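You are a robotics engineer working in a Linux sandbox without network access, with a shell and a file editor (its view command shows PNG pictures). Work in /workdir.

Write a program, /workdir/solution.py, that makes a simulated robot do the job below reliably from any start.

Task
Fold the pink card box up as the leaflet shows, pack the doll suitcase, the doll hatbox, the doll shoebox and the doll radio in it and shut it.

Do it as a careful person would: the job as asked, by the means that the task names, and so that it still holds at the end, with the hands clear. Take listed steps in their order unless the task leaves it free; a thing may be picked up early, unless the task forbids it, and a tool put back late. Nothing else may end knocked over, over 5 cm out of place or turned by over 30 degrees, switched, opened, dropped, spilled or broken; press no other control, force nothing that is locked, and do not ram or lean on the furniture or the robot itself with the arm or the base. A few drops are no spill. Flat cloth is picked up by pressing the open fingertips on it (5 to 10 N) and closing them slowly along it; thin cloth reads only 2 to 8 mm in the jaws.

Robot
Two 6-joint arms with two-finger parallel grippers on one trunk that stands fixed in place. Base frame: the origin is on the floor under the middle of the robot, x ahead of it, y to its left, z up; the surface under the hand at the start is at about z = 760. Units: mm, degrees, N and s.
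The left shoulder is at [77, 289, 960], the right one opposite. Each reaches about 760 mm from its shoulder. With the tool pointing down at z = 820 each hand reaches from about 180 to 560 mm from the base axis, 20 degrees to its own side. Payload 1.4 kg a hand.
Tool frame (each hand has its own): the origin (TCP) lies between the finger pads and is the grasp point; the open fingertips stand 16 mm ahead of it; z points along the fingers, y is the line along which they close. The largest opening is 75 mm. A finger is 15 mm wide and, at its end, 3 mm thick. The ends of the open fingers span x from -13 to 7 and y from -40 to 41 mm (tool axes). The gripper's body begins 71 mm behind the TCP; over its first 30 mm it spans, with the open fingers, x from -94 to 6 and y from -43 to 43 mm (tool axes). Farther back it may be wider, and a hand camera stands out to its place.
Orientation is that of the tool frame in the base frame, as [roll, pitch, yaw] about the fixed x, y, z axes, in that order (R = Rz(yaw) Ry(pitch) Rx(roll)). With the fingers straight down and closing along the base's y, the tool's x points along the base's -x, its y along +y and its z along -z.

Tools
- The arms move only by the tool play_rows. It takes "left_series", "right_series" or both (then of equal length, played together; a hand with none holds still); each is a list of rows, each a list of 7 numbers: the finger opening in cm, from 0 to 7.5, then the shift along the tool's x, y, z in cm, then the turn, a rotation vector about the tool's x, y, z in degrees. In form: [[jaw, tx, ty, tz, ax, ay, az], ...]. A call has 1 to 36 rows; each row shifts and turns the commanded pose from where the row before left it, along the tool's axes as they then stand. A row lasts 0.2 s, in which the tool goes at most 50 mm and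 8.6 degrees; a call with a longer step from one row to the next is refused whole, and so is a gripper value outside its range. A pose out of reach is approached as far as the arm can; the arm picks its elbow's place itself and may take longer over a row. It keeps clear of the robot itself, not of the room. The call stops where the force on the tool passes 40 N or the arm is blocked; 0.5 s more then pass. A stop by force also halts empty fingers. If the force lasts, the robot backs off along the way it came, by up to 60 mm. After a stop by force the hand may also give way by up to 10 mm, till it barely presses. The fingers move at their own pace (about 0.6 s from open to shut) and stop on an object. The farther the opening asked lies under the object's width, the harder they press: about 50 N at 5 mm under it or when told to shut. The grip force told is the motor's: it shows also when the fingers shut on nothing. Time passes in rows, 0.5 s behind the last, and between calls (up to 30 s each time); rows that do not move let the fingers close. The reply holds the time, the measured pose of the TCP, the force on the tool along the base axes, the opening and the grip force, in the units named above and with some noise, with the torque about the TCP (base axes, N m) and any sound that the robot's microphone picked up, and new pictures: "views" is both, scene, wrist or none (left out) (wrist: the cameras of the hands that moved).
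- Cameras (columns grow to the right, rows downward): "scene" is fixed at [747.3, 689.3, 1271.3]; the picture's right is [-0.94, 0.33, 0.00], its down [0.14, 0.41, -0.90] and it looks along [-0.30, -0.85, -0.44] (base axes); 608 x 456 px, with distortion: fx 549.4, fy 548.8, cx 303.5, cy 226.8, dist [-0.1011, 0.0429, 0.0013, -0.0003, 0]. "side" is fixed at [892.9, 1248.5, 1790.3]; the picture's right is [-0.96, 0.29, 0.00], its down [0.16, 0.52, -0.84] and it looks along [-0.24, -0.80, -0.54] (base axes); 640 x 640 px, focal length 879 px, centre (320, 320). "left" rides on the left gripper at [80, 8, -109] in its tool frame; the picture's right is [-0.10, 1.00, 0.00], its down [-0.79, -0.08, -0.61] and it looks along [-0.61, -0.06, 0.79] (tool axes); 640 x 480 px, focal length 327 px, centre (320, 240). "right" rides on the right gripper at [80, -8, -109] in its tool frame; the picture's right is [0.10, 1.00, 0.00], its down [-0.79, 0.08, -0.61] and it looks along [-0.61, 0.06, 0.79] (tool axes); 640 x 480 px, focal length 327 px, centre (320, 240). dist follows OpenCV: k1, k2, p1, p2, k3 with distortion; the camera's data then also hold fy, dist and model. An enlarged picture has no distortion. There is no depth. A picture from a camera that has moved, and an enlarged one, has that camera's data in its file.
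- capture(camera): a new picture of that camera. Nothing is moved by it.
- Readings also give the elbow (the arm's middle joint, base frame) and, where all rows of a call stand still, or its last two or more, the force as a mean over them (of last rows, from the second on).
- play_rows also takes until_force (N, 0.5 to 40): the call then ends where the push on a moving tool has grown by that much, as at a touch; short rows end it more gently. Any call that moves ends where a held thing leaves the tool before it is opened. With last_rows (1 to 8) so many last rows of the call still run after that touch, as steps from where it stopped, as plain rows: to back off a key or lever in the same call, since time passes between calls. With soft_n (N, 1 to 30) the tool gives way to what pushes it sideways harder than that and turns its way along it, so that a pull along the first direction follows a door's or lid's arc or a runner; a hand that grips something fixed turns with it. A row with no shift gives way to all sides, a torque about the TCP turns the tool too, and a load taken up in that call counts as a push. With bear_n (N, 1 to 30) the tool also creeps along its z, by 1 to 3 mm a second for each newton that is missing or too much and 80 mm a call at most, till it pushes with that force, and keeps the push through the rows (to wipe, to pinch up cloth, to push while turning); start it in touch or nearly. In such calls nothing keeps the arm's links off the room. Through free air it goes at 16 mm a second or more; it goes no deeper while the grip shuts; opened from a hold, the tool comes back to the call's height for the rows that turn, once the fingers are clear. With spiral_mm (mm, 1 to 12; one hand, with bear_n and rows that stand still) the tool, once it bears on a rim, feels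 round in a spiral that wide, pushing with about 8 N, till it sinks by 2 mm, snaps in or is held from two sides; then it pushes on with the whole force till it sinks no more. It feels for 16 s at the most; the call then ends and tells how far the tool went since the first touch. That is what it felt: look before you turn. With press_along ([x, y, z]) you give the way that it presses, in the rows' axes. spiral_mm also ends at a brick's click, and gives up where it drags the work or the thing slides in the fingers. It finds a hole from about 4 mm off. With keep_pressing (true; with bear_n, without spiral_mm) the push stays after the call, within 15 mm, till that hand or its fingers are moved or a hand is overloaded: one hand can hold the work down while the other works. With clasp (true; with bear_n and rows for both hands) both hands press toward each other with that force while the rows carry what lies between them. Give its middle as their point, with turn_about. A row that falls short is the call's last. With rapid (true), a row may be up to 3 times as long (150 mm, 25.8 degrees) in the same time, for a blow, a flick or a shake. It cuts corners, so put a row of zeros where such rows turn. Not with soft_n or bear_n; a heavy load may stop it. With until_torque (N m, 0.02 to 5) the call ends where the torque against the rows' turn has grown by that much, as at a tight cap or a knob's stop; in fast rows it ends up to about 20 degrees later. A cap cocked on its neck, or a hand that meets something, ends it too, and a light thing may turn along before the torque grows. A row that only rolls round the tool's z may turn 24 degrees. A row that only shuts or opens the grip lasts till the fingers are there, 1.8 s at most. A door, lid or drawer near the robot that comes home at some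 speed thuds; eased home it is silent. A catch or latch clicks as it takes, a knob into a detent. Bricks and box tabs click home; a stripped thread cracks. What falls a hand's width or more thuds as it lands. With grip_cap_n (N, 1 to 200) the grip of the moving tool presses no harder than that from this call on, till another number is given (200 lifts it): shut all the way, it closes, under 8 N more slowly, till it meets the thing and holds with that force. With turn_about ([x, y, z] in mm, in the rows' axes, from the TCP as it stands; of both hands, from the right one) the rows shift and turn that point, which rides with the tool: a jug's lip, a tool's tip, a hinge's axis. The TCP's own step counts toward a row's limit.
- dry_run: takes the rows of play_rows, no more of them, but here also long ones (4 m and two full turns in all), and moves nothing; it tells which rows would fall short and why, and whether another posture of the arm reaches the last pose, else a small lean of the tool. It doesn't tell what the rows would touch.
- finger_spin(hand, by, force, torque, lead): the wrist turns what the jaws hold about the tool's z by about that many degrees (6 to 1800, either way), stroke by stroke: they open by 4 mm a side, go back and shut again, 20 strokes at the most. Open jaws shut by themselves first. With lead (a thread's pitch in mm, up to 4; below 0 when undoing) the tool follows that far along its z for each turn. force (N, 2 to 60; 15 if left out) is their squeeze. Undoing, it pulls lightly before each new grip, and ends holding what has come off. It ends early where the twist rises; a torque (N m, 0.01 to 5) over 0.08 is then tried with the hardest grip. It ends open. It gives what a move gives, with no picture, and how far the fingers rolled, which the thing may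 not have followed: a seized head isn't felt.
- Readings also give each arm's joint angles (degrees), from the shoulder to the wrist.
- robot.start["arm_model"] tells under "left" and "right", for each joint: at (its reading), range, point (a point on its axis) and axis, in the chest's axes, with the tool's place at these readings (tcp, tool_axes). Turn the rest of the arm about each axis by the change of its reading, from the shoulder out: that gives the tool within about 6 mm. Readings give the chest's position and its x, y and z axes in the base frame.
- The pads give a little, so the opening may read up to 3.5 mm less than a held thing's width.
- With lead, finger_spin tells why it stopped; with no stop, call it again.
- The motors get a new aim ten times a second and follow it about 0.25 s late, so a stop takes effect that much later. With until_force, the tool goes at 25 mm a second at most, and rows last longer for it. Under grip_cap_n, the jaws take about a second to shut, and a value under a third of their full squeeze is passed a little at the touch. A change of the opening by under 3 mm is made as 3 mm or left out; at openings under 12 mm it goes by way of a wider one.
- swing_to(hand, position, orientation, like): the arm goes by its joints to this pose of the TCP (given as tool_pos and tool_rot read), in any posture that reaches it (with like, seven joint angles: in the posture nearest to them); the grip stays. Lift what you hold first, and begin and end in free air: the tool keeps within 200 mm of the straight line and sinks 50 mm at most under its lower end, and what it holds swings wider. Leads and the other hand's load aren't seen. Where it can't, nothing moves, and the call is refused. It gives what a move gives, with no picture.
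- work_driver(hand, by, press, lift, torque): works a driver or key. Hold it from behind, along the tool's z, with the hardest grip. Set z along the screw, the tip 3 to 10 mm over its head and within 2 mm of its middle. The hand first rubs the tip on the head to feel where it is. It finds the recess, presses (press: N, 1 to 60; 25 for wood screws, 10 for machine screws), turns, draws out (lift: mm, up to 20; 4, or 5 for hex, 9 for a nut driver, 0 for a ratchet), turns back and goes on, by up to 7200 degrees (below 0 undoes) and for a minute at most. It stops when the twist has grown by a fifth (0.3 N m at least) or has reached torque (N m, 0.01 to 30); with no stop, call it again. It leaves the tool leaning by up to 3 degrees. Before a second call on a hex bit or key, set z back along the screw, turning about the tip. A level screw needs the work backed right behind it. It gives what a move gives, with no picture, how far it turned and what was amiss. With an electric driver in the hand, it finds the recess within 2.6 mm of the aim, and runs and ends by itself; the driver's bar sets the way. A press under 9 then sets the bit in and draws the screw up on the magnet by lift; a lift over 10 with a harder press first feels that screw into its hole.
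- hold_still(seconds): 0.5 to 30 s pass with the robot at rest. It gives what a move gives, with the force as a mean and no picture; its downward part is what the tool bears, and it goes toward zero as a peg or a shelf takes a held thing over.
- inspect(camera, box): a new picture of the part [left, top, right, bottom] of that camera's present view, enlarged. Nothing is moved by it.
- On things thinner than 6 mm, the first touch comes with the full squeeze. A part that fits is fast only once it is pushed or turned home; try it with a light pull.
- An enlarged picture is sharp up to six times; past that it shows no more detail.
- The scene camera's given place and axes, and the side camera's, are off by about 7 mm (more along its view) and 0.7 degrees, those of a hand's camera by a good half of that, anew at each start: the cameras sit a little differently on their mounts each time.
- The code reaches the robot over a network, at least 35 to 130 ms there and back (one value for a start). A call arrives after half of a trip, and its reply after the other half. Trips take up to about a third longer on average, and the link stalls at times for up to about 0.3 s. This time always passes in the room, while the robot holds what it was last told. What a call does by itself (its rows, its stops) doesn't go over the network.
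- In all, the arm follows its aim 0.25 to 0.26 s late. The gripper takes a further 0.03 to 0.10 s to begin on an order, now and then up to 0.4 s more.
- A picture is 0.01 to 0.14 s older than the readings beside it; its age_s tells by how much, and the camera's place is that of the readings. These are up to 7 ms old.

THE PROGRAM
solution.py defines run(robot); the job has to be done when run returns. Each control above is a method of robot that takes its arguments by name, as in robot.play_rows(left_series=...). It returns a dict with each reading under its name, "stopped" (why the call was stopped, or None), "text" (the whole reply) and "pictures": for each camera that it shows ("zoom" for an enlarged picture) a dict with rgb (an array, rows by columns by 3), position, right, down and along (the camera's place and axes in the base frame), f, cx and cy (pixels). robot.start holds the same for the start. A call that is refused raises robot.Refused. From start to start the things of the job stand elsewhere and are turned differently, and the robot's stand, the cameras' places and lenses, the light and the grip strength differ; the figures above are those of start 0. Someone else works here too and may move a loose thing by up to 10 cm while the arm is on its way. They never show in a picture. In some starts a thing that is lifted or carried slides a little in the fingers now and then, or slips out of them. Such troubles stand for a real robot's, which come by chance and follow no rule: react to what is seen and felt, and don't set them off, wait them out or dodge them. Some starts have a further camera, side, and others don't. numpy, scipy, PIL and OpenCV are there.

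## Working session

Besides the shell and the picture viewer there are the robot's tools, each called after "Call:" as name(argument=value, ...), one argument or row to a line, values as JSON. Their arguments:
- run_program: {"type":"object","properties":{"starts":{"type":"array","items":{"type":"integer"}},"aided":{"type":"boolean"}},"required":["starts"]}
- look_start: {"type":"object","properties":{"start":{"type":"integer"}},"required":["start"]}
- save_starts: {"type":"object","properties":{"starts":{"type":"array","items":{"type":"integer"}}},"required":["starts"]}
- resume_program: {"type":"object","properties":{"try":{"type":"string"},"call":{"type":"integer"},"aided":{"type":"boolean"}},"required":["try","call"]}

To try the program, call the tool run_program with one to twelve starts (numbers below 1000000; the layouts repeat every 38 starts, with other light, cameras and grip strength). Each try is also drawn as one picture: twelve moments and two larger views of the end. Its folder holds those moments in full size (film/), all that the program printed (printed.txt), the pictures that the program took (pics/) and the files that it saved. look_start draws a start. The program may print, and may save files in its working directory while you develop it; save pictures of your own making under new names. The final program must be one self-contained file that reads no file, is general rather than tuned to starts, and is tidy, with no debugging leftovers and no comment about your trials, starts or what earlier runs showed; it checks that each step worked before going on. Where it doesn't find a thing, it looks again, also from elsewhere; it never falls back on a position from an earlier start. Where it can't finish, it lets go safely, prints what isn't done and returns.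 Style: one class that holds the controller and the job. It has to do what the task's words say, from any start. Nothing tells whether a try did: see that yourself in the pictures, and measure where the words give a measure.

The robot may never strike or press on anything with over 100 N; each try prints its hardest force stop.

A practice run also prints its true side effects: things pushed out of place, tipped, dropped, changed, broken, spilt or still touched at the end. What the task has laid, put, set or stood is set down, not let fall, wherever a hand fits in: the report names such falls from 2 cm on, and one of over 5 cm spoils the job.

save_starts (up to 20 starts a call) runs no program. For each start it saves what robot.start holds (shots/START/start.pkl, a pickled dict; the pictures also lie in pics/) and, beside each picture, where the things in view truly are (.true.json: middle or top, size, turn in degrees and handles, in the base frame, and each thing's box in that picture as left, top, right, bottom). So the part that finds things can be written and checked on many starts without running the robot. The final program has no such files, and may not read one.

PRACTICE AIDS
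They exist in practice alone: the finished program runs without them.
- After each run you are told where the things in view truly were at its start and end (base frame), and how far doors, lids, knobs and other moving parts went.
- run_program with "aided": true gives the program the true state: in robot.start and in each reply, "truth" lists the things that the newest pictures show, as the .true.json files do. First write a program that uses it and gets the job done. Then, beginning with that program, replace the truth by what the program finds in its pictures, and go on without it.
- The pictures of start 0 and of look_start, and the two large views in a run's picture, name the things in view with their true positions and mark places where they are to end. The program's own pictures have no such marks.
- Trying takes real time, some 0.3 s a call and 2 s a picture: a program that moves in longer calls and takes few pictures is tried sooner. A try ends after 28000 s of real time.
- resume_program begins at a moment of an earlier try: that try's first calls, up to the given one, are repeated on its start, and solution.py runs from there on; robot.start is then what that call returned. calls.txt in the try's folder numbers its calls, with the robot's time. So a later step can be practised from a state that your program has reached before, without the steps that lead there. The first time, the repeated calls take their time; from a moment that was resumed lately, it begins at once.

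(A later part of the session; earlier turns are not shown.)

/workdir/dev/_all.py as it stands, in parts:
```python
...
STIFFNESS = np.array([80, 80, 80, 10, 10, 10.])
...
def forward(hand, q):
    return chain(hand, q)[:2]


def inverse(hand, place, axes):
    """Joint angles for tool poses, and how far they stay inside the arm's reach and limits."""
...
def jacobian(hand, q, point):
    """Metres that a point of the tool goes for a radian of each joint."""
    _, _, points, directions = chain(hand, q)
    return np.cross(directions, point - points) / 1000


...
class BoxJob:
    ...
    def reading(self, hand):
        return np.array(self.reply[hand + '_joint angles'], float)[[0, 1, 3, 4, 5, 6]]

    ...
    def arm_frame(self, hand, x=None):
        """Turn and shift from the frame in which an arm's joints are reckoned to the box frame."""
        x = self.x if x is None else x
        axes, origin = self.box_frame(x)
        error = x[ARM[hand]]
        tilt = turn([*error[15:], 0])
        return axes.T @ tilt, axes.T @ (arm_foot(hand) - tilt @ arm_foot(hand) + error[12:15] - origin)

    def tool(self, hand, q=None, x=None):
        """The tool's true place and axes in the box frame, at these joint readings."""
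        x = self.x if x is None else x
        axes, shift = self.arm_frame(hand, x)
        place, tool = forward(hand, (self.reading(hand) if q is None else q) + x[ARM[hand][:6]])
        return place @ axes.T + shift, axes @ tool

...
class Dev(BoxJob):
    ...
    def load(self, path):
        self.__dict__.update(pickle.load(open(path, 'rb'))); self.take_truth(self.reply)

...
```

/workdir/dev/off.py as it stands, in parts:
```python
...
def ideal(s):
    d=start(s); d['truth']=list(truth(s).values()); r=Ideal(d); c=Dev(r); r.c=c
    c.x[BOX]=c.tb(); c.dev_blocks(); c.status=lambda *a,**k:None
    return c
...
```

```bash
cd /workdir; cat src/c_job.py; cat src/d_dev.py; cat src/e7.py src/e8.py src/mk.sh
```

```text
    # ------------------------------------------------------------ choosing poses

    def options(self, hand, move, count):
        """The best of a move's variants that this hand can do: their numbers, joint readings and merits."""
        q, room = self.joints(hand, move.places, move.axes)
        room = room.min(1)
        merit = move.merit + .3 * np.minimum(room, 18)
        order = np.argsort(self.random.normal(size=len(room)) * (1 + count / 50) - merit)
        order, found = order[room[order] > 5], np.zeros(0, int)
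        for first in range(0, min(len(order), 600), 3 * count):
            keep = order[first:first + 3 * count]
            for k, (jaw, shape) in enumerate(zip(move.jaws, move.shapes)):
                if len(keep):
                    gaps = self.gaps(hand, q[keep, k], jaw, shape, skip=('arm', *move.skip))
                    slack = np.min([gap for name, gap in gaps.items() if name not in move.touch], 0)
                    merit[keep] = np.minimum(merit[keep], move.merit[keep] + .3 * np.minimum(room[keep], 18) + .5 * (slack - 8))
                    keep = keep[(slack > 1.5) & (np.min(list(gaps.values()), 0) > -3)]
            found = np.r_[found, keep]
            if len(found) >= count:
                break
        found = found[np.argsort(-merit[found])][:count]
        return found, q[found], merit[found]

    def holds(self, hand, move, region):
        """Ways for a hand to pin the box down with its shut fingers, somewhere between two corners, during a move."""
        axes = self.leans(50, 2500)
        spots = np.c_[self.random.uniform(*region, (len(axes), 2)), np.full(len(axes), 3.)]
        tips = foremost(axes, -Z) + np.outer(-2 * np.sign(axes[:, 2, 1]), Y)
        merit = -.1 * acos(-axes[:, 2, 2]) - .02 * np.linalg.norm(spots[:, :2] - np.mean(region, 0), axis=1)
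        if self.hold and self.hold.hand == hand and np.array_equal(np.clip(self.hold.spot[:2], *region), self.hold.spot[:2]):
            axes[0], spots[0], tips[0], merit[0] = self.hold.axes, self.hold.spot, self.hold.tip, 6
        shapes = move.shapes[::-max(1, len(move.shapes) // 4)]
        places = (spots - apply(axes, tips))[:, None] + np.outer([30] + [0] * len(shapes), Z)
        under = [name for name in NAMES if outside(name, spots).min() < 5 and abs(self.angle(name)) < 20 or name == 'base']
        return SimpleNamespace(places=places, axes=axes[:, None], jaws=[0] * (len(shapes) + 1), shapes=[self.shape(), *shapes],
                               merit=merit, touch=('table', *under), skip=(), spot=spots, tip=tips)

    def arrange(self, moves, region=None, press=0., hands=SIDE):
        """Chooses a hand and a variant for a move, pins the box with the other hand if a region is named for
        that, and brings the hand to the move's first pose."""
        choices, pools, best = [], {}, (-np.inf,)
        for move, hand in product(moves if isinstance(moves, list) else [moves], hands):
            move.axes = np.broadcast_to(move.axes, move.places.shape + (3,))
            choices += [(merit, hand, move, number, q) for number, q, merit in zip(*self.options(hand, move, 24))]
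        for merit, hand, move, number, q in sorted(choices, key=lambda choice: -choice[0]):
            if not region:
                best = max(best, (merit, hand, move, number, q, None), key=lambda choice: choice[0])
                continue
            if (hand, id(move)) not in pools:
                holds = self.holds(OTHER[hand], move, region)
                pools[hand, id(move)] = holds, *self.options(OTHER[hand], holds, 200)
            holds, held, held_q, both = pools[hand, id(move)]
            both = merit + both + 4
            rest = np.nonzero(both > best[0] + 1)[0]
            for k in (0, *range(1, len(q), 2)):
                if len(rest):
                    apart = self.apart(hand, q[k], move.jaws[k], held_q[rest, min(k, 1)], 0)
                    both[rest] = np.minimum(both[rest], merit + pools[hand, id(move)][3][rest] + .2 * apart)
                    rest = rest[(apart > 5) & (both[rest] > best[0])]
            if len(rest):
                j = held[rest[both[rest].argmax()]]
                best = both[rest].max(), hand, move, number, q, SimpleNamespace(
                    hand=OTHER[hand], axes=holds.axes[j, 0], spot=holds.spot[j], tip=holds.tip[j])
        if len(best) == 1:
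            raise Trouble('no pose of the arms reaches the place')
        _, hand, move, number, q, hold = best
        ends = {hand: (q[0], move.jaws[0])}
        if not (hold and self.hold and np.array_equal(self.hold.spot, hold.spot)):
            self.unpin()
            if hold:
                ends[hold.hand] = self.joints(hold.hand, hold.spot - hold.axes @ hold.tip + 30 * Z, hold.axes)[0], 0
            elif self.apart(hand, q, 75, self.reading(OTHER[hand]), 75).min() < 25:
                ends[OTHER[hand]] = PARK[OTHER[hand]], self.jaw[OTHER[hand]]
        self.bring(ends)
        if hold:
            self.pin(hold, press)
        return hand, SimpleNamespace(**{
            name: value[number] if isinstance(value, np.ndarray) and len(value) == len(move.merit) else value
            for name, value in vars(move).items()})

    def bring(self, ends, margin=10):
        """Takes the hands to their joint readings and openings, one after the other, parking one if it is in the way."""
        orders = [[(hand, *ends[hand]) for hand in order] for order in permutations(ends)]
        parked = {hand: (hand, PARK[hand], self.jaw[hand]) for hand in ends}
        orders += [[parked[order[-1][0]], *order] for order in orders] + \
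                  [[parked[step[0]] for step in order] + order for order in orders if len(order) > 1]
        for tries, order in product((0, 60, 400), orders):
            state, ways = {hand: (self.reading(hand), self.jaw[hand]) for hand in SIDE}, []
            for hand, end, jaw in order:
                ways.append(self.way_between(hand, state[hand][0], end, max(jaw, state[hand][1]), margin, state[OTHER[hand]], tries))
                state[hand] = end, jaw
                if ways[-1] is None:
                    break
            else:
                return all(self.travel(hand, way, jaw) for (hand, _, jaw), way in zip(order, ways))
        raise Trouble('the arms find no free way')

    def pin(self, hold, press):
        """Presses the box on the table with a force."""
        hand, place = hold.hand, hold.spot - hold.axes @ hold.tip
        if not self.hold:
            self.follow(hand, [place + 8 * Z, place - Z, place - Z], hold.axes, forces=[0 * Z, -2 * Z, press], tip=hold.tip, step=6)
        elif np.linalg.norm(self.force[hand] - press) > 1:
            self.follow(hand, self.tool(hand, self.goal[hand])[0], forces=press, tip=hold.tip)
        self.hold = hold

    def unpin(self):
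        if self.hold:
            hand, place = self.hold.hand, self.tool(self.hold.hand, self.goal[self.hold.hand])[0]
            self.follow(hand, [place, place + 35 * Z], tip=self.hold.tip, step=9)
            self.hold = None

    def stay(self, hand):
        """Takes the pose that a hand has got to as its goal, and gives its place."""
        self.goal[hand] = self.reading(hand)
        return self.tool(hand)[0]

    # ------------------------------------------------------------ folding

    def upright(self, across, lean, pitch=35, count=1500):
        """Tool axes whose fingers close along a level direction and lean toward it, and the finger on that side."""
        side = self.random.choice([-1., 1.], count)
        y = np.outer(side, across)
        pitches = self.random.uniform(-pitch, pitch, count)
        axes = about(np.cross(Z, across), self.random.uniform(*lean, count)) @ about(across, pitches) @ \
            np.stack([np.cross(y, -Z), y, 0 * y - Z], -1)
        return axes, side, -.1 * abs(pitches)

    def edge_stroke(self, name, length, along, angles, depths, jaws):
        """A move in which the outer finger's pad follows the free edge of a panel that rises from the table."""
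        _, point, axis, *_ = PANELS[name]
        out, angles = np.cross(Z, axis), np.array(angles, float)
        axes, side, merit = self.upright(out, (4, 8))
        jaws = np.r_[jaws[0], jaws[0], jaws]
        tips = foremost(axes, -Z)[:, None] + np.multiply.outer(np.outer(side, jaws / 2), Y)
        shift = self.random.uniform(*along, len(axes))
        radial, normal = (np.outer(f(angles), out) + np.outer(g(angles), Z) for f, g in ((cos, sin), (sin, lambda a: -cos(a))))
        path = point + 1.5 * normal + radial * np.where(angles < 82, length, length - 11)[:, None] \
            - np.outer(depths, Z + .1 * out)
        path = np.r_[[path[0] * [1, 1, 0] + 4 * out + 30 * Z, path[0] * [1, 1, 0] + 4 * out], path]
        places = path + np.outer(shift, abs(axis))[:, None] - apply(axes[:, None], tips)
        return SimpleNamespace(places=places, axes=axes[:, None], jaws=jaws, tip=tips[:, 0],
                               shapes=[self.shape()] * 2 + [self.shape(**{name: a}) for a in angles],
                               merit=merit - .03 * abs(shift - np.mean(along)), touch=('table', PANELS[name][0], 'base'),
                               skip=[other for other in NAMES if name in carriers(other)])

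    def break_crease(self, name, length, along, region, force, top=32):
        """Lifts a panel that lies flat by the friction of a fingertip on its edge, so that it stays a little ajar."""
        out, angles = np.cross(Z, PANELS[name][2]), np.linspace(0, top, 5)
        hand, move = self.arrange(self.edge_stroke(name, length, along, angles, [0] * 5, [30] * 5), region,
                                  .35 * force * out - min(28, 2.4 * force) * Z)
        self.follow(hand, move.places[1] - 1.5 * Z, move.axes[1], tip=move.tip)
        self.follow(hand, self.stay(hand), forces=-force * out - 2 * Z, tip=move.tip)
        arc = move.places[3:] - move.places[2] + self.stay(hand)
        slopes = .8 * angles[1:] - 20
        forces = force * (np.outer(-cos(slopes), out) - np.outer(sin(slopes), Z))
        self.follow(hand, arc, forces=forces, tip=move.tip)
        self.follow(hand, self.stay(hand) + np.outer([0, 1], 10 * out + 15 * Z), tip=move.tip, step=9)

    def fold_over(self, name, length, along, region, force, press):
        """Pushes a panel that is ajar up and over, presses it nearly flat, and lets it come back."""
        out = np.cross(Z, PANELS[name][2])
        angles = np.r_[np.linspace(min(max(self.angle(name), 4), 60), 78, 6), 90, 105, 120, 135, 150, 176]
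        depths = np.where(angles < 82, np.minimum(length * sin(angles), 7 + angles / 10), 0)
        move = self.edge_stroke(name, length, along, angles, depths, np.interp(angles, [45, 90], [60, 30]))
        hand, move = self.arrange(move, region, -min(28, 2.8 * force) * Z)
        self.follow(hand, move.places[1] - Z, move.axes[1], tip=move.tip)
        forces = np.outer(np.interp(angles, [45, 80, 135, 176], [-force, -.6 * force, -.6 * force, -.25 * press]), out) + \
            np.outer(np.interp(angles, [0, 15, 40, 90, 135, 176], [0, .25 * force, .25 * force, 0, -force, -press]), Z)
        self.follow(hand, move.places[2:], jaws=move.jaws[2:], forces=forces, tip=move.tip)
        self.follow(hand, [*move.places[:7:-1], move.places[8] + 14 * out, move.places[8] + 14 * out + 30 * Z], tip=move.tip, step=7)

    def grip(self, name, spots, inward, slant, shapes, count=2500, opening=36, **more):
        """A move in which the fingers come over a panel's edge, take it by its faces and go with it through these shapes."""
        k, side = NUMBER[name], self.random.choice([-1., 1.], count)
        slants, share = self.random.uniform(*slant, count), self.random.random(count)
        y, z = np.outer(side, Z), apply(about(Z, slants), inward)
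        axes = np.stack([np.cross(y, z), y, z], -1)
        places = np.c_[spots[0] + np.outer(share, np.subtract(spots[1], spots[0])), np.full(count, 1.5)]
        shapes = [self.shape()] * 2 + shapes
        turns, shifts = np.array([s[0][k] for s in shapes]), np.array([s[1][k] for s in shapes])
        places = places[:, None] - np.eye(len(shapes))[0, :, None] * 45 * z[:, None]
        return SimpleNamespace(**dict(
            places=apply(turns, places) + shifts, axes=turns @ axes[:, None], jaws=[opening] * 2 + [3] * (len(shapes) - 2),
            shapes=shapes, side=side, merit=-.06 * abs(slants - np.mean(slant)) - 2 * abs(share - .5), touch=(), skip=(name,)) | more)

    def take(self, hand, move):
        self.follow(hand, move.places[1], move.axes[1], step=7)
        self.play(hand, [self.goal[hand]] * 3, 0)

    def let_go(self, hand, opening=36, way=45):
        place, axes = self.tool(hand, self.goal[hand])
        self.follow(hand, [place, place - way * axes[:, 2]], jaws=opening, step=8)

    def break_front(self, top=42):
        """Pins the front wall and tips the rest of the blank up by a side, so that the front stays ajar."""
        shapes = [self.shape('front', front=a) for a in np.linspace(0, top, 5)[1:]]
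        moves = [self.grip(name, [(s * 131, 15), (s * 131, 50)], -s * X, (-45, 45), shapes) for name, s in (('sideL', -1), ('sideR', 1))]
        hand, move = self.arrange(moves, ((-22, -92), (22, -83)), -22 * Z)
        self.take(hand, move)
        lift = move.axes[2:] @ move.axes[1].T @ Z
        self.follow(hand, move.places[2:], move.axes[2:], forces=2.5 * lift, step=6)
        self.follow(hand, move.places[-2:0:-1], move.axes[-2:0:-1], step=8)
        self.let_go(hand)

    def touching(self, name, spots, shapes, axes, side=0):
        """Where a fingertip is when its finger just touches a panel's outer face, over these spots of the panel and
        in these shapes, and the points of the panel that it touches. Side names the finger, or is 0 for both."""
        balls, k = hand_balls(0), NUMBER[name]
        finger = balls[(balls[:, 3] == 0) & (balls[:, 2] > -46), :3] - TIP
        mine = np.outer(np.broadcast_to(side, len(axes)), finger[:, 1]) >= 0
        axes, tips, contacts = np.broadcast_to(axes, (len(axes), len(shapes), 3, 3)), [], []
        for i, ((x, y, gap), (turns, shifts)) in enumerate(zip(spots, shapes)):
            flat = finger @ np.swapaxes(axes[:, i], 1, 2) @ turns[k] + [x, y, 0]
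            first = np.where((outside(name, flat) < 0) & mine, flat[..., 2], -99).argmax(1)
            contacts.append(flat[np.arange(len(flat)), first])
            tips.append(turns[k] @ [x, y, 0] + shifts[k] - np.outer(contacts[-1][:, 2] + gap, turns[k][:, 2]))
        return np.stack(tips, 1), np.stack(contacts, 1)

    def ear_move(self, name, propped):
        """A move that swings an ear in and pinches it on its side. Unless the other ear props the side, it is
        pushed near its foot, or the side would tip in and the ear's corner catch on the floor."""
        (sx, sy), wall, start = np.sign(PANELS[name][3][0]), PANELS[name][0], min(self.angle(name), 70)
        angles = np.r_[start, start, [a for a in (-20, 5, 30, 55, 80, 105, 130, 155, 180) if a > start + 5]]
        heights = np.interp(angles, [80, 130], [28 if propped else 18, 33])
        spots = np.c_[sx * (96.5 + heights), sy * np.interp(angles, [55, 130], [114, 104]), np.r_[12, 12, 0 * angles[3:], -6]]
        shapes = [self.shape(**{name: a, wall: np.interp(a, [30, 105], [88, 92])}) for a in angles]
        axes, side, merit = self.upright(-sx * X, (0, 0), 45, 2000)
        twist = self.random.uniform(-1, 1, (len(axes), 3)) * [20, 25, 50] * self.random.random((len(axes), 1))
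        axes = turn(twist[:, None] * np.interp(angles, [30, 105], [1, 0])[:, None]) @ axes[:, None]
        tips, contacts = self.touching(name, spots, shapes, axes, side)
        high, far = (abs(contacts[..., :2]) - [96.5, 68.3]).T
        tipping = (high / np.maximum(far, 1))[(angles > 0) & (angles < 100)].mean(0)
        merit = .6 * merit - (4 if propped else 20) * tipping - .02 * np.linalg.norm(twist, axis=1)
        jaws = np.clip(98 - sx * tips[..., 0] + np.interp(angles, [30, 55, 80, 180], [-50, -20, 12, -4]), 0, 75)
        places = tips - apply(axes, finger_tip(side[:, None], jaws))
        places[:, 0] += (68 - heights[0]) * Z
        forces = 2 * np.c_[-sx * cos(angles), -sy * sin(angles), 0 * angles] * (angles < 170)[:, None]
        return SimpleNamespace(places=places, axes=axes, openings=jaws, jaws=np.median(jaws, 0), shapes=shapes, merit=merit,
                               touch=(wall,), skip=(name,), forces=forces, tipping=tipping, name=name)

    def fold_ear(self, names, propped):
        """Folds one of these ears so far that it springs back to square, and gives its name."""
        hand, move = self.arrange([self.ear_move(name, propped) for name in names], ((-70, -100), (70, 110)), -16 * Z)
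        print(move.name, move.tipping)
        self.follow(hand, move.places[1], move.axes[1], move.openings[1], step=9)
        self.follow(hand, move.places[2:], move.axes[2:], move.openings[2:], move.forces[2:], step=6)
        place = move.places[-1] * [0, 1, 1] + np.sign(move.places[-1, 0]) * (89 if propped else 96) * X
        self.follow(hand, [place, place + 36 * Z], jaws=12, step=6)
        return move.name

    def roll_front(self):
        """Stands the front wall up, rolls its top and the inner wall over the ears and pinches the tabs home."""
        axes, side, merit = self.upright(-Y, (-3, 1), 30)
        start = min(self.angle('front') + .5 * (self.angle('top') + self.angle('inner')), 50)
        keys = []
        for a in np.linspace(start, 85, 6):
            edge = np.array([-71.5 - 101.4 * cos(a), 1.5 + 101.4 * sin(a)])
            keys.append((edge[0] - 6, max(edge[1] - 14, 2), 0, 10 * cos(a), a, 0, 0, 6 - a / 45, 2 * cos(a)))
        for a in (15, 40, 65, 90):
            keys.append((-73.5 + 40 * sin(a), 51 + 40 * cos(a), 46 * a / 90, 0, 90, a, 0, 1 + 6 * cos(a), -6.5 * sin(a)))
        for a, behind in ((20, -76), (40, -74), (60, -73), (75, -73), (90, -70)):
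            y = -64.6 + 33 * cos(a) + 1.5 * sin(a)
            keys.append((y, 49.5 - 33 * sin(a) + 1.5 * cos(a), y - behind, 0, 90, 90, a, 4, -2 - 8 * cos(a)))
        y, z, *rest = keys[0]
        keys = np.array([(y - 6, z + 35, *rest), (y - 6, z, *rest)] + keys + [(-55, 18, 28, 0, 90, 90, 90, 0, 0), (-55, 75, 28, 0, 90, 90, 90, 0, 0)])
        axes = about(X, keys[:, 3]) @ axes[:, None]
        tips = foremost(axes[:, -1], -Z)[:, None] - np.multiply.outer(np.outer(side, keys[:, 2] / 2), Y)
        shift = self.random.uniform(-45, 45, len(axes))
        places = np.c_[0 * keys[:, 0], keys[:, :2]] + np.outer(shift, X)[:, None] - apply(axes, tips)
        move = SimpleNamespace(places=places, axes=axes, jaws=keys[:, 2], merit=merit - .05 * abs(shift), touch=('table',),
                               shapes=[self.shape(front=a, top=b, inner=c) for a, b, c in keys[:, 4:7]],
                               skip=('front', 'top', 'inner'))
        hand, move = self.arrange(move, ((-70, 5), (70, 60)), -20 * Z)
        forces = np.c_[0 * keys[:, 0], keys[:, 7:]]
        self.follow(hand, move.places[1], move.axes[1], step=7)
        for a, b in ((2, 17), (17, 19)):
            self.follow(hand, move.places[a:b], move.axes[a:b], move.jaws[a:b], forces[a:b], step=5)


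import pickle, time, os
np.set_printoptions(precision=1, suppress=True, linewidth=220)
TRUE = {'front': 'front wall', 'top': 'wall top', 'inner': 'inner wall', 'back': 'back wall', 'lid': 'lid', 'flap': 'lid flap',
        'sideR': 'right side', 'sideL': 'left side', 'earR': 'right front ear', 'earL': 'left front ear',
        'rearR': 'right back ear', 'rearL': 'left back ear', 'wingR': 'right lid wing', 'wingL': 'left lid wing'}


T0 = time.time()


class Dev(BoxJob):
    def moved(self):
        t = self.tb(); old = getattr(self, 'tb1', t * 0); self.tb1 = t
        return f'box {t}' if abs(t - old).max() > 1.5 else ''

    def __init__(self, robot):
        self.log, self.tr, self.calls = [], {}, 0
        super().__init__(robot)
        self.take_truth(robot.start)

    def shoot(self, name, box=None):
        self.calls += 1
        return super().shoot(name, box)

    def take_truth(self, reply):
        self.fresh = {t['name'].replace('pink card box', '').strip(): t for t in reply.get('truth', [])}
        self.tr.update(self.fresh)

    def note(self, reply):
        self.reply = reply
        self.calls += 1
        self.take_truth(reply)
        self.log.append(dict(r={k: v for k, v in reply.items() if k != 'pictures'}, aim=dict(self.aim), goal=dict(self.goal), x=self.x.copy(), call=self.calls))
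        ex = [l for l in reply['text'].split('\n') if l and not l.startswith(('t:', 'left_', 'right_', 'chest')) and 'joints allow' not in l]
        if ex: print('   !!', self.calls, ex)

    def ta(self, *names):
        return ' '.join(f"{n}={self.tr[TRUE[n]]['now']:.0f}{'' if TRUE[n] in self.fresh else '?'}" for n in (names or TRUE) if TRUE[n] in self.tr and (names or self.changed(n)))

    def changed(self, n):
        d = self.__dict__.setdefault('shown', {}); a = self.tr[TRUE[n]]['now']
        if abs(a - d.get(n, 0)) < .9: return False
        d[n] = a; return True

    def tb(self):
        t = self.tr['']; return np.array([*t['centre'][:2], t['yaw']])

    def use_truth(self, box=False):
        for n, m in TRUE.items():
            if m in self.tr: self.x[CREASES[NUMBER[n]]] = self.tr[m]['now']
        if box: self.x[BOX] = self.tb()

    def dev_blocks(self):
        axes, origin = self.box_frame()
        def block(lo, hi):
            lo, hi = np.array(lo, float), np.array(hi, float); return axes, origin + axes @ (lo + hi) / 2, (hi - lo) / 2
        self.blocks = {'swing': block((260, -20, 0), (500, 300, 215)), 'leaflet': block((-200, 320, 0), (200, 500, 260)),
                       'tray': block((-500, -300, 0), (-175, 300, 25)),
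                       'beam': (np.eye(3), np.array([30, 0, 805.]), np.array([151, 435, 60.])),
                       'post': (np.eye(3), np.array([20, 0, 1200.]), np.array([40, 30, 400.]))}

    def status(self, hand, tag='', tip=(0, 0, 15), names=()):
        p, R = self.tool(hand); g, G = self.tool(hand, self.goal[hand])
        F = self.box_frame()[0].T @ np.array(self.reply[hand + '_contact_force'])
        print(f'{self.calls:3d} {tag} tip', p + R @ tip, 'err', p + R @ tip - g - G @ tip, 'F', F, 'w', self.opening(hand), self.ta(*names), self.moved(), f"t={self.reply['t']:.0f}/{time.time() - T0:.0f}")

    def zoom(self, name, point, size):
        pic = self.develop(name, self.robot.start['pictures'][name]) if not hasattr(self, 'first') else self.first[name]
        axes, eye = self.camera(pic, self.x); c = (np.array(point, float) - eye) @ axes; u = project(pic, c); r = size / 2 * pic['f'] / c[2]
        H, W = pic['rgb'].shape[:2]; u = np.clip(u, [r, .75 * r], [W - r, H - .75 * r])
        return self.shoot(name, [u[0] - r, u[1] - .75 * r, u[0] + r, u[1] + .75 * r])

    def tipzoom(self, hand, tip, r=60):
        axes, place = self.mount(hand, self.x); u = project(self.first[hand], (np.array(tip, float) - place) @ axes)
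        return self.shoot(hand, [u[0] - r, u[1] - .75 * r, u[0] + r, u[1] + .75 * r])

    def begin(self):
        self.x[BOX] = self.tb(); self.forget(BOX, [.4, .4, .3]); self.dev_blocks()
        self.first = {n: self.develop(n, p) for n, p in self.reply['pictures'].items()}
        for n in ('scene', 'side'):
            if n in self.first: self.study(self.first[n], 5)

    def study(self, picture, tries=1):
        t = time.time(); m = super().study(picture, tries)
        if m is not None: print('   study', picture['name'], len(m['sought']), (abs(m['misses']) < .7).sum(), 'play', self.x[PLAY] / PLAY_SPREAD, f'{time.time() - t:.2f}s')
        else: print('   study failed')
        return m

    def save(self, name='state.pkl'):
        keep = {k: getattr(self, k) for k in ('x', 'P', 'aim', 'goal', 'jaw', 'drag', 'blocks', 'calls', 'tr', 'force', 'hold', 'tb0') if hasattr(self, k)}
        keep['first'] = {n: {k: (v if k not in ('rgb', 'image') else np.zeros(v.shape[:2] + (0,))) for k, v in p.items()} for n, p in self.first.items()}
        pickle.dump(keep, open(name, 'wb')); pickle.dump(self.log, open('log.pkl', 'wb'))
        print('saved', name, 'at call', self.calls)

    def load(self, path):
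        self.__dict__.update(pickle.load(open(path, 'rb'))); self.take_truth(self.reply)

    def look(self, *names):
        self.use_truth(); t = self.tb()
        if hasattr(self, 'tb0'): self.x[BOX] += np.where(abs(t - self.tb0) > 1.5, t - self.tb0, 0); self.tb0 = np.where(abs(t - self.tb0) > 1.5, t, self.tb0)
        else: self.tb0 = t
        pass

    def see(self):
        self.take_truth(self.robot.capture(camera='side')); self.calls += 1; self.look(); print('   now', self.ta())

    def follow(self, hand, places, axes=None, jaws=None, forces=0., tip=(0, 0, 15), step=4, **options):
        import inspect
        places = np.reshape(places, (-1, 3))
        if getattr(self, 'split', False) and len(places) > 1 and inspect.stack()[1].function in self.split:
            n = len(places)
            for i in range(n):
                r = BoxJob.follow(self, hand, places[i], None if axes is None else np.broadcast_to(axes, (n, 3, 3))[i], None if jaws is None else np.broadcast_to(jaws, n)[i], np.broadcast_to(forces, (n, 3))[i], tip, step, **options)
                self.status(hand, f'  key {i}', tip)
            return r
        r = super().follow(hand, places, axes, jaws, forces, tip, step, **options)
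        who = inspect.stack()[1].function
        if who not in ('pin', 'unpin'): self.status(hand, hand[0] + ' ' + who, tip)
        if not r: self.save('fail.pkl'); raise Trouble('stopped')
        return r

    def arrange(self, move, *a, **k):
        t = time.time(); r = super().arrange(move, *a, **k); h, m = r
        print('   arranged', h, 'q', self.joints(h, m.places[1], m.axes[1])[0], f'lean {acos(-m.axes[1][2, 2]):.0f}', 'at', m.places[1], 'hold', self.hold and (self.hold.spot, round(acos(-self.hold.axes[2, 2]))), f'{time.time() - t:.0f}s')
        return r


def run(robot):
    c = Dev(robot); c.load('/workdir/runs/034_start25/sides.pkl'); c.dev_blocks(); c.look()
    for tag in 'RL':
        names = ['rear' + tag, 'ear' + tag]
        for propped in (False, True):
            name = c.fold_ear(names, propped); c.see(); names.remove(name)
            if c.angle(name) < 70: return
    c.save('ears.pkl')
    c.break_front(); c.unpin(); c.see(); c.save('ajar.pkl')
    c.split = ('roll_front',)
    c.roll_front(); c.see(); c.save()


def run(robot):
    c = Dev(robot); c.load('/workdir/runs/034_start25/sides.pkl'); c.dev_blocks(); c.look()
    h = 'right'; c.status = lambda *a, **k: None
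    p0, R = c.tool(h, c.goal[h]); print(p0, R, c.hold.hand)
    def go(x, z=None, jaw=30):
        c.follow(h, np.array([x, p0[1], zz if z is None else z]), jaws=jaw, step=5)
        c.play(h, [c.goal[h]] * 2)
        return c.tr['right side']['now']
    zz = 52
    go(95, p0[2], 50); go(95, None, 50)
    for d in (26, 29, 32, 36, 42, -26, -30, -36, -44, 29):
        a = go(95 + d, None, 50); b = go(95, None, 50)
        print(d, 'pushed', a, 'rest', b, c.ta('earR', 'rearR'), flush=True)
#!/bin/bash
cd /workdir/src; cat a_geom.py b_core.py $( [ -f c_job.py ] && echo c_job.py ) d_dev.py "$@" > /workdir/solution.py; python -c "import ast;ast.parse(open('/workdir/solution.py').read())"
```

```bash
cd /workdir; cat runs/040_start25/printed.txt | cut -c1-200 | tail -45; sed -n '1,3p;120,135p' runs/040_start25/calls.txt | cut -c1-160; wc -l runs/040_start25/calls.txt; ls runs/040_start25 runs/040_start25/film
```

```text
 96 r fold_ear tip [ 97.8 -38.6  33.7] err [-1.6 -6.8 -1.4] F [-2.8 -0.5 -0.5] w 7.9 sideR=86 earR=172  t=298/60
 97 r fold_ear tip [ 89.9 -33.1  70.9] err [ 0.9 -1.3 -0.1] F [ 1.6  0.4 -0.7] w 12.2 sideR=90 earR=93  t=301/64
   now 
   arranged left q [ 25.9  30.2 121.6  -7.9  65.6  -1. ] lean 41 at [-152.   -92.2   29.8] hold (array([15.6, 61.5,  3. ]), 7) 22s
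earL 0.728233874234345
103 l fold_ear tip [-147.   -84.2   18.5] err [ 0.8 -1.  -0. ] F [0.2 0.2 1.5] w 0.0   t=319/91
104 l fold_ear tip [-97.8 -36.   37.2] err [ 1.6 -3.7  1.8] F [ 0.8 -4.7  2.3] w 7.0 sideL=90 earL=172  t=327/105
105 l fold_ear tip [-96.3 -33.2  68.9] err [-0.3 -1.  -2.6] F [ 0.2 -0.7 -0.9] w 12.4 sideL=87 earL=94  t=329/109
   now 
   arranged right q [21.7 61.7 53.7 47.2 84.7 49.6] lean 20 at [-142.7   82.8   42.4] hold (array([-16.4, -95.3,   3. ]), 22) 24s
rearL 0.8727312348893042
113 r fold_ear tip [-147.2   85.2   29.6] err [0.3 0.6 1.3] F [-3.1  2.   1. ] w 0.0   t=356/137
114 r fold_ear tip [-95.7  35.   35.2] err [3.7 1.7 0. ] F [ 5.  -2.5 -0.7] w 7.4 front=2 back=-2 sideL=89 rearL=172  t=363/151
115 r fold_ear tip [-88.   31.5  68.2] err [ 1.  -1.9 -3. ] F [-0.2 -0.5 -0.8] w 12.4 front=0 back=-0 sideL=92 rearL=94  t=366/156
   now 
saved ears.pkl at call 116
   arranged right q [27.  57.3 61.4 59.6 91.2 61.5] lean 5 at [-95.2  15.5  36. ] hold (array([  0.7, -89.3,   3. ]), 37) 20s
121 r take tip [-94.   15.2  21.7] err [ 1.7 -1.4  0.7] F [-0.4  0.2  1.3] w 36.5   t=382/180
123 r break_front tip [-96.4 -19.6  74.8] err [-0.6 -0.9  0.2] F [-3.5  2.1 -2.6] w 2.2 front=41 back=-1 earR=92 earL=92 box [ 382. -110. -126.] t=387/188
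124 r break_front tip [-95.6  16.4  22.4] err [ 0.1 -0.2  1.4] F [ 4.6 -4.2 -0.5] w 2.2 front=0 back=1 box [ 397. -120. -126.] t=390/193
125 r let_go tip [-91.3  12.4  62.6] err [ 2.8 -0.9 -3.2] F [-3.   1.8 -0.5] w 35.6   t=392/197
   now front=8
saved ajar.pkl at call 127
   arranged left q [ 51.4  27.2 124.1  18.8  80.9 107. ] lean 11 at [  14.4 -186.    17.9] hold (array([16.3, 43.8,  3. ]), 31) 20s
131 l roll_front tip [  16.3 -183.8    3.3] err [-0.3  0.3  0.1] F [-0.4  0.2  1.5] w 0.0 lid=1  t=417/224
132   key 0 tip [  16.7 -170.8    8.6] err [0.1 7.3 5.4] F [-1.9 -8.1  0. ] w 0.0   t=418/226
133   key 1 tip [  17.1 -163.9   34.7] err [0.5 6.8 5.9] F [-0.9 -6.8  0.4] w 0.0 front=21 top=3 inner=2  t=419/229
134   key 2 tip [  17.6 -146.    61.7] err [ 1.  10.7  9.6] F [-0.5 -6.7  1.8] w 0.0 front=34 top=9 inner=8  t=421/232
135   key 3 tip [  17.8 -113.1   85.2] err [ 1.2 23.8 14.3] F [-0.7 -4.4  0.8] w 0.0 front=57 top=10 inner=9  t=423/235
136   key 4 tip [ 17.2 -88.5  93.1] err [ 0.6 24.4  9.3] F [ 0.1 -4.2 -0.5] w 0.0 front=74 top=8 inner=7  t=425/238
137   key 5 tip [ 16.4 -66.3  96.5] err [-0.2 20.   6.7] F [-1.  -6.3 -1.2] w 0.0 front=88 top=7 inner=6  t=427/242
138   key 6 tip [ 16.  -51.1  92. ] err [-0.6 15.8  1. ] F [-0.1 -7.6  0.1] w 7.9 front=91 top=20 inner=13 earR=93 earL=94  t=428/244
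139   key 7 tip [ 14.2 -35.2  87. ] err [-2.4 22.8  3.7] F [ 1.  -2.5  2.7] w 21.2 top=25 inner=10  t=429/246
140   key 8 tip [ 13.5 -38.2  73.3] err [-3.1 15.6  3.5] F [-0.6 -5.1  5.1] w 33.7   t=431/248
141   key 9 tip [  7.1 -65.6  29.1] err [ -9.5  -9.2 -24.2] F [-0.5 -0.3  1.1] w 45.7 front=76 top=12 inner=2  t=432/250
142   key 10 tip [  4.2 -61.8  25.5] err [-12.4  -7.4 -16.3] F [-0.4 -5.4  7.8] w 43.2 front=78  t=433/253
   !! 143 ['stopped in row 3 (left hand): the held thing left the tool; the commanded pose is now the measured one']
143   key 11 tip [  4.8 -74.2  28.3] err [ 0. -0.  0.] F [-0.2 -1.3  1.9] w 33.8 front=74 top=13  t=435/256
144   key 12 tip [  5.7 -55.3  30.4] err [-10.9   4.6   6.9] F [-1.6 -3.2 10.5] w 27.7 front=89 top=2 inner=-4 earR=92 box [ 401. -122. -125.] t=437/259
145   key 13 tip [  7.6 -47.1  31.3] err [-9.  16.7 11.7] F [-1.4 -5.6  9.4] w 20.0 front=91 back=4 box [ 412. -124. -121.] t=438/261
146   key 14 tip [  8.5 -48.8  31.6] err [-8.1 17.7 13.7] F [-0.5 -3.   8. ] w 7.0 back=4 box [ 417. -127. -120.] t=439/263
147   key 0 tip [ 12.  -48.1  30.9] err [-4.6 20.8 11. ] F [-0.1  3.7  4.8] w 28.1 front=82 top=20 inner=7  t=440/266
148   key 1 tip [ 13.1 -64.2  69.3] err [-3.5  4.7 -7.6] F [-0.5  0.5 -1.5] w 28.1 front=69 top=12 inner=2  t=443/271
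   now 
saved state.pkl at call 149
1 2.8 s play_rows
2 4.4 s play_rows
3 4.5 s capture
120 380.4 s play_rows
121 382.4 s play_rows
122 383.6 s play_rows
123 386.7 s play_rows
124 389.7 s play_rows
125 392.5 s play_rows
126 395.4 s play_rows
127 395.5 s capture
128 406.0 s play_rows
129 412.1 s play_rows
130 414.9 s play_rows
131 416.6 s play_rows
132 417.6 s play_rows
133 419.4 s play_rows
134 421.2 s play_rows
135 423.1 s play_rows
149 runs/040_start25/calls.txt
runs/040_start25:
ajar.pkl
calls.txt
ears.pkl
film
film.png
log.pkl
pics
printed.txt
solution.py
state.pkl

runs/040_start25/film:
00_267s.png
01_283s.png
02_298s.png
03_314s.png
04_334s.png
05_352s.png
06_352s.png
07_373s.png
08_395s.png
09_417s.png
10_439s.png
11_443s.png
```

```bash
cd /workdir; cat dev/off.py dev/lib.py; cat dev/mont.py; cat shots/25/pics/*side*.true.json | head -c 6000
```

```text
"""offline dry run: ideal robot, no physics"""
from lib import *
import _all,sys
class Ideal:
    def __init__(s,st):
        s.start=st; s.q={h:np.array(st[h+'_joint angles'])[[0,1,3,4,5,6]] for h in SIDE}; s.aim={h:forward(h,s.q[h]) for h in SIDE}; s.w={h:75. for h in SIDE}; s.n=0
    def play_rows(s,left_series=None,right_series=None,**k):
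        r={'stopped':None,'text':''}; s.n+=1
        for h,rows in (('left',left_series),('right',right_series)):
            for row in rows or []:
                p,R=s.aim[h]; s.aim[h]=(p+R@np.array(row[1:4])*10,R@turn(row[4:])); s.w[h]=row[0]*10
            s.q[h]=s.c.goal[h]
            r[h+'_joint angles']=np.insert(s.q[h],2,0); r[h+'_grip_width']=s.w[h]; r[h+'_contact_force']=[0,0,0]
        return r
def ideal(s):
    d=start(s); d['truth']=list(truth(s).values()); r=Ideal(d); c=Dev(r); r.c=c
    c.x[BOX]=c.tb(); c.dev_blocks(); c.status=lambda *a,**k:None
    return c
def setang(c,**k): c.x[CREASES]=c.angles(**k)
def why(c):
    """print why variants fail"""
    def options(hand, move, count):
        r=BoxJob.options(c,hand,move,count)
        q,room=c.joints(hand,move.places,move.axes); ok=np.nonzero(room.min(1)>5)[0][:60]
        print('  opt',hand,len(r[0]),'reach',(room.min(1)>5).sum(),'/',len(room), 'best',r[2][:1])
        if len(r[0])<12 and len(ok):
            for k,(jaw,shape) in enumerate(zip(move.jaws,move.shapes)):
                g=c.gaps(hand,q[ok,k],jaw,shape,skip=('arm',*move.skip))
                bad={n:(round(float(v.max()),1),round(float((v>(-3 if n in move.touch else 1.5)).mean()),2)) for n,v in g.items() if (v>(-3 if n in move.touch else 1.5)).mean()<.5}
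                if bad: print('     key',k,bad)
        elif len(ok)==0: print('     room per key',room.max(0).round(0))
        return r
    c.options=options
def loaded(s,path,**ang):
    c=ideal(s); c.load(path); c.dev_blocks(); r=c.robot; r.q=dict(c.goal); r.aim=dict(c.aim); r.w=dict(c.jaw)
    c.reply=dict(c.reply)
    for h in SIDE: c.reply[h+'_joint angles']=np.insert(c.goal[h],2,0); c.reply[h+'_grip_width']=c.jaw[h]
    setang(c,**ang); return c
def whyway(c):
    def bring(ends,margin=10):
        try: return BoxJob.bring(c,ends,margin)
        except Trouble:
            for h,(q,j) in ends.items():
                for tag,qq,jj in (('start',c.reading(h),c.jaw[h]),('end',q,j)):
                    g=c.gaps(h,qq,max(j,c.jaw[h])); print('   way',h,tag,qq.round(),{k:round(float(v)) for k,v in g.items() if v<15})
            raise
    c.bring=bring
import sys,types,numpy as np,pickle,cv2,os
from util import start,truth,montage,loadpic,glob
src=''.join(open('/workdir/src/'+f).read() for f in ('a_geom.py','b_core.py','c_job.py','d_dev.py') if os.path.exists('/workdir/src/'+f))
open('/workdir/dev/_all.py','w').write(src)
from _all import *
def fake(s):
    d=start(s); d['truth']=list(truth(s).values())
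    return Dev(types.SimpleNamespace(start=d))
import sys
from util import *
run=sys.argv[1]; pat=sys.argv[2] if len(sys.argv)>2 else ''; n=int(sys.argv[3]) if len(sys.argv)>3 else 3; sc=float(sys.argv[4]) if len(sys.argv)>4 else 1
import re
d=glob.glob(f'/workdir/runs/{run}_*')[0]
fs=[f for f in sorted(glob.glob(d+'/pics/*.png'),key=lambda f:(int(f.split('/')[-1].split('_')[0]),f)) if re.search(pat,f.split('/')[-1]) and not f.split('/')[-1].startswith('000')]
ims=[]
for f in fs:
    im=cv2.resize(np.array(Image.open(f).convert('RGB')),None,fx=sc,fy=sc,interpolation=cv2.INTER_AREA); cv2.putText(im,f.split('/')[-1][:-4],(3,15),0,.5,(0,255,0),1); ims.append(im)
print(len(ims)); montage(ims,n,'/workdir/m1.png')
{"time_s": 0.0, "things": [{"name": "pink card box", "centre": [397.0, -119.0, 761.0], "size": [193.0, 143.0, 3.0], "yaw": -125.0, "tilt": 0, "foot_top_z": [760.0, 763.0], "box": [287, 309, 412, 385]}, {"name": "doll suitcase", "centre": [655.0, 205.0, 773.0], "size": [60.0, 48.0, 18.0], "yaw": 163.0, "tilt": 0, "foot_top_z": [764.0, 782.0], "box": [174, 460, 226, 492]}, {"name": "pink card box inside", "top": [399.0, -120.0, 763.0], "size": [166.0, 106.0], "yaw": -125.0}, {"name": "doll hatbox", "centre": [569.0, 235.0, 773.0], "size": [44.0, 44.0, 18.0], "yaw": 159.0, "tilt": 0, "foot_top_z": [764.0, 782.0], "box": [250, 471, 284, 503]}, {"name": "doll shoebox", "centre": [624.0, 125.0, 773.0], "size": [50.0, 30.0, 18.0], "yaw": 152.0, "tilt": 0, "foot_top_z": [764.0, 782.0], "box": [200, 424, 241, 453]}, {"name": "doll radio", "centre": [539.0, 158.0, 772.0], "size": [52.0, 30.0, 17.0], "yaw": 165.0, "tilt": 0, "foot_top_z": [764.0, 781.0], "box": [264, 437, 304, 461]}, {"name": "pink card box inner wall", "centre": [275.0, -32.0, 761.0], "handles": [[262.0, -23.0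, 761.0]], "moves": "turns", "axis": [0.58, 0.82, 0.0], "pivot": [294.0, -46.0, 761.0], "now": 0.0, "shut_open": [90.0, 0.0], "box": [401, 345, 456, 400]}, {"name": "pink card box wall top", "centre": [297.0, -48.0, 761.0], "moves": "turns", "axis": [0.58, 0.82, 0.0], "pivot": [300.0, -50.0, 761.0], "now": -0.0, "shut_open": [90.0, 0.0], "box": [397, 343, 437, 393]}, {"name": "pink card box front wall", "centre": [319.0, -64.0, 761.0], "moves": "turns", "axis": [0.58, 0.82, 0.0], "pivot": [339.0, -78.0, 761.0], "now": -0.0, "shut_open": [90.0, 0.0], "box": [367, 331, 435, 393]}, {"name": "pink card box right front ear", "centre": [248.0, -161.0, 761.0], "handles": [[232.0, -145.0, 761.0]], "moves": "turns", "axis": [0.58, 0.82, 0.0], "pivot": [272.0, -179.0, 761.0], "now": -0.0, "shut_open": [90.0, 0.0]}, {"name": "pink card box right side", "centre": [328.0, -217.0, 761.0], "moves": "turns", "axis": [-0.82, 0.58, 0.0], "pivot": [342.0, -198.0, 761.0], "now": 0.0, "shut_open": [90.0, 0.0], "box": [343, 298, 411, 321]}, {"name": "pink card box left front ear", "centre": [387.0, 36.0, 761.0], "handles": [[363.0, 41.0, 761.0]], "moves": "turns", "axis": [0.58, 0.82, 0.0], "pivot": [411.0, 20.0, 761.0], "now": -0.0, "shut_open": [90.0, 0.0], "box": [353, 384, 400, 407]}, {"name": "pink card box left side", "centre": [467.0, -20.0, 761.0], "moves": "turns", "axis": [0.82, -0.58, 0.0], "pivot": [453.0, -40.0, 761.0], "now": 0.0, "shut_open": [90.0, 0.0], "box": [274, 361, 366, 400]}, {"name": "pink card box back wall", "centre": [476.0, -174.0, 761.0], "moves": "turns", "axis": [-0.58, -0.82, 0.0], "pivot": [456.0, -160.0, 761.0], "now": -0.0, "shut_open": [90.0, 0.0], "box": [261, 303, 340, 361]}, {"name": "pink card box right back ear", "centre": [406.0, -272.0, 761.0], "handles":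 [[425.0, -281.0, 761.0]], "moves": "turns", "axis": [-0.58, -0.82, 0.0], "pivot": [383.0, -257.0, 761.0], "now": 0.0, "shut_open": [90.0, 0.0], "box": [316, 294, 353, 309]}, {"name": "small white tray", "centre": [597.0, 180.0, 765.0], "size": [200.0, 180.0, 10.0], "yaw": 159.0, "tilt": 0, "foot_top_z": [760.0, 770.0], "box": [151, 417, 328, 524]}]}
```

View /workdir/runs/040_start25/film.png

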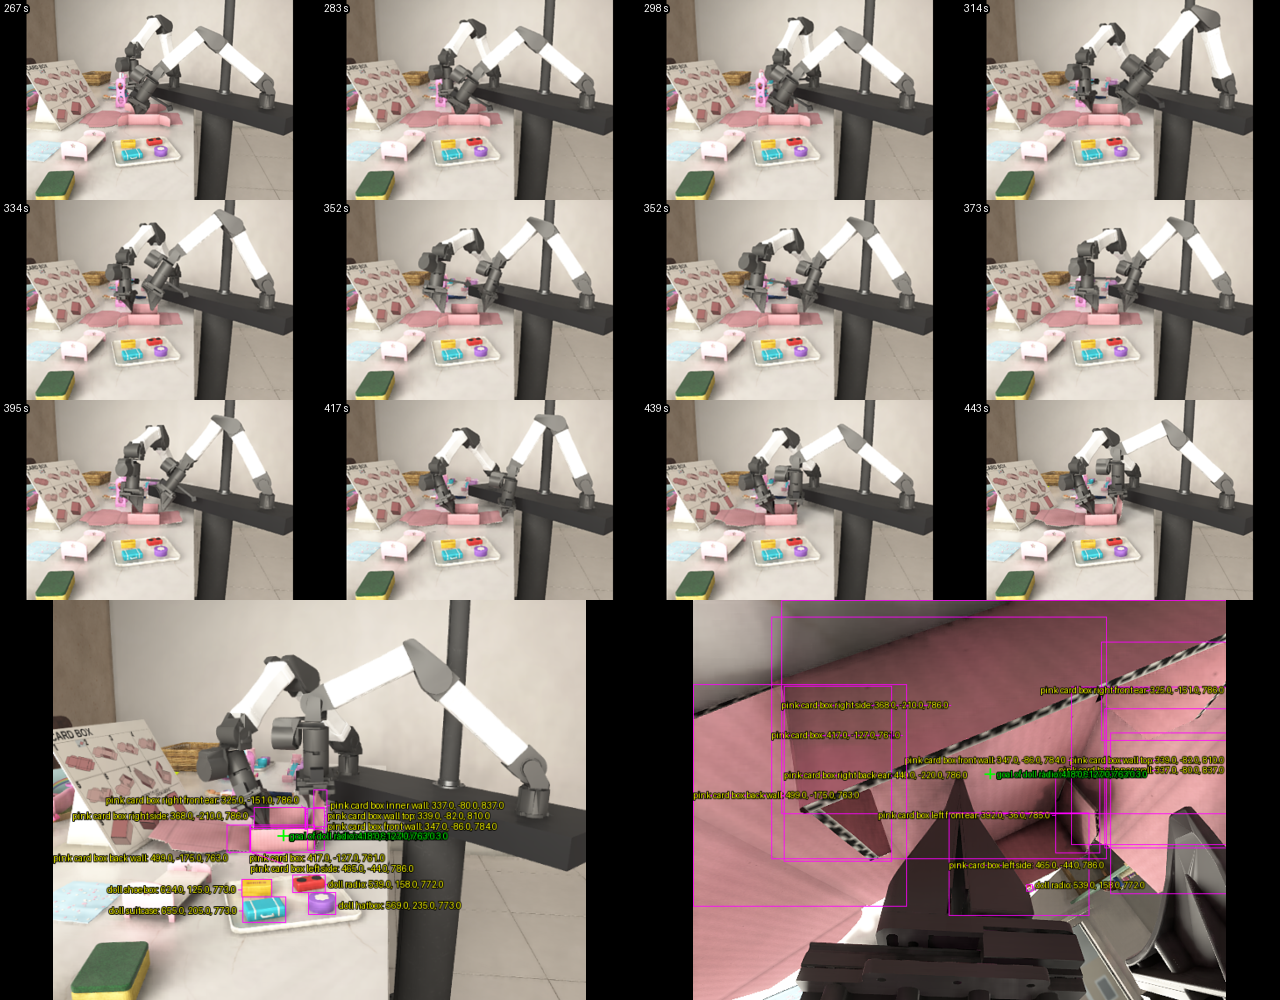

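```bash
cd /workdir/dev; cat > t36.py <<'E'
from off import *
import sys
run=sys.argv[1]; hand=sys.argv[2]; a,b=int(sys.argv[3]),int(sys.argv[4])
d=glob.glob(f'/workdir/runs/{run}_*')[0]
log=pickle.load(open(d+'/log.pkl','rb'))
c=ideal(25)
for e in log:
    if not a<=e['call']<=b: continue
    c.x=e['x']; c.reply=e['r']; q=c.reading(hand)
    qc=inverse(hand,*e['aim'][hand])[0]
    p,R=forward(hand,q); J=jacobian(hand,q,p+R@np.array([0,0,15.]))  # 6x3
    A=c.arm_frame(hand)[0]; J=J@A.T
    tau=np.radians(qc-q)*STIFFNESS
    W=1/(np.radians(c.drag[hand])*STIFFNESS)
    F=np.linalg.lstsq(J*W[:,None],tau*W,rcond=None)[0]
    C=J.T@(J/STIFFNESS[:,None])*1000
    pp,RR=c.tool(hand)
    print(e['call'],'tip',pp+RR@[0,0,15],'dq',qc-q,'F',F,'res',(tau-J@F)*W,'C',C[1,1].round(1),C[2,2].round(1),C[1,2].round(1))
E
python t36.py 040 left 131 141
```

```text
131 tip [  16.3 -183.8    3.3] dq [ 0.1  0.5  0.7 -0.6  0.   0.1] F [ 1.3  0.7 -2.8] res [-0.4 -0.1  1.1 -0.2 -0.2 -0.1] C 8.7 2.9 2.8
132 tip [  16.7 -170.8    8.6] dq [-0.7 -0.2 -2.1 -7.6  1.1  0.8] F [0.7 5.4 0.3] res [-0.8  1.1 -0.9 -0.2 -0.2 -1.7] C 8.6 3.1 3.0
133 tip [  17.1 -163.9   34.7] dq [-0.5 -1.2 -1.8 -7.2  1.2  0.8] F [-0.1  5.   1.7] res [ 0.5 -0.3 -0.3 -0.2  0.3 -1.5] C 8.3 3.3 2.9
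134 tip [  17.6 -146.    61.7] dq [-0.4  0.3 -1.2 -6.4  1.   0.8] F [ 1.1  4.9 -1.5] res [-0.5  0.7 -0.3 -0.2 -0.2 -1. ] C 8.0 3.5 2.7
135 tip [  17.8 -113.1   85.2] dq [-0.3  1.  -1.2 -2.7  0.3  0.3] F [ 0.6  2.1 -0.8] res [-0.7  1.7 -1.6  0.1 -0.3 -0.5] C 7.7 4.0 2.8
136 tip [ 17.2 -88.5  93.1] dq [-0.3  0.4 -0.8 -1.8  0.2 -0. ] F [0.  1.3 0.2] res [-0.5  1.1 -0.9 -0.1 -0.2 -1. ] C 7.6 4.2 2.4
137 tip [ 16.4 -66.3  96.5] dq [-0.3  0.5 -0.6 -2.   0.2 -0.1] F [ 0.1  1.4 -0. ] res [-0.7  1.  -0.6 -0.2 -0.3 -1.3] C 7.4 4.2 2.0
138 tip [ 16.  -51.1  92. ] dq [-0.8  0.7 -1.5 -5.5  1.4  0.7] F [-0.4  4.2 -0.5] res [-0.5  1.5 -1.5 -0.  -0.2 -0.9] C 7.4 4.3 1.8
139 tip [ 14.2 -35.2  87. ] dq [-0.5  1.8 -0.4 -2.7  1.8  0.4] F [-0.1  2.4 -3.2] res [-0.8  1.5 -1.2  0.  -0.4 -0.4] C 7.4 4.5 2.0
140 tip [ 13.5 -38.2  73.3] dq [-0.2  2.3  0.7 -2.6  2.2  0.3] F [ 0.7  2.3 -6. ] res [-0.8  0.8 -0.1 -0.1 -0.4 -0.8] C 7.5 4.4 1.9
141 tip [  7.1 -65.6  29.1] dq [ 0.1  0.3  0.7 -1.5  0.9  0.2] F [ 0.4  0.9 -2.6] res [ 0.2 -0.7  0.9 -0.1  0.1 -0.3] C 7.9 3.8 1.5
```

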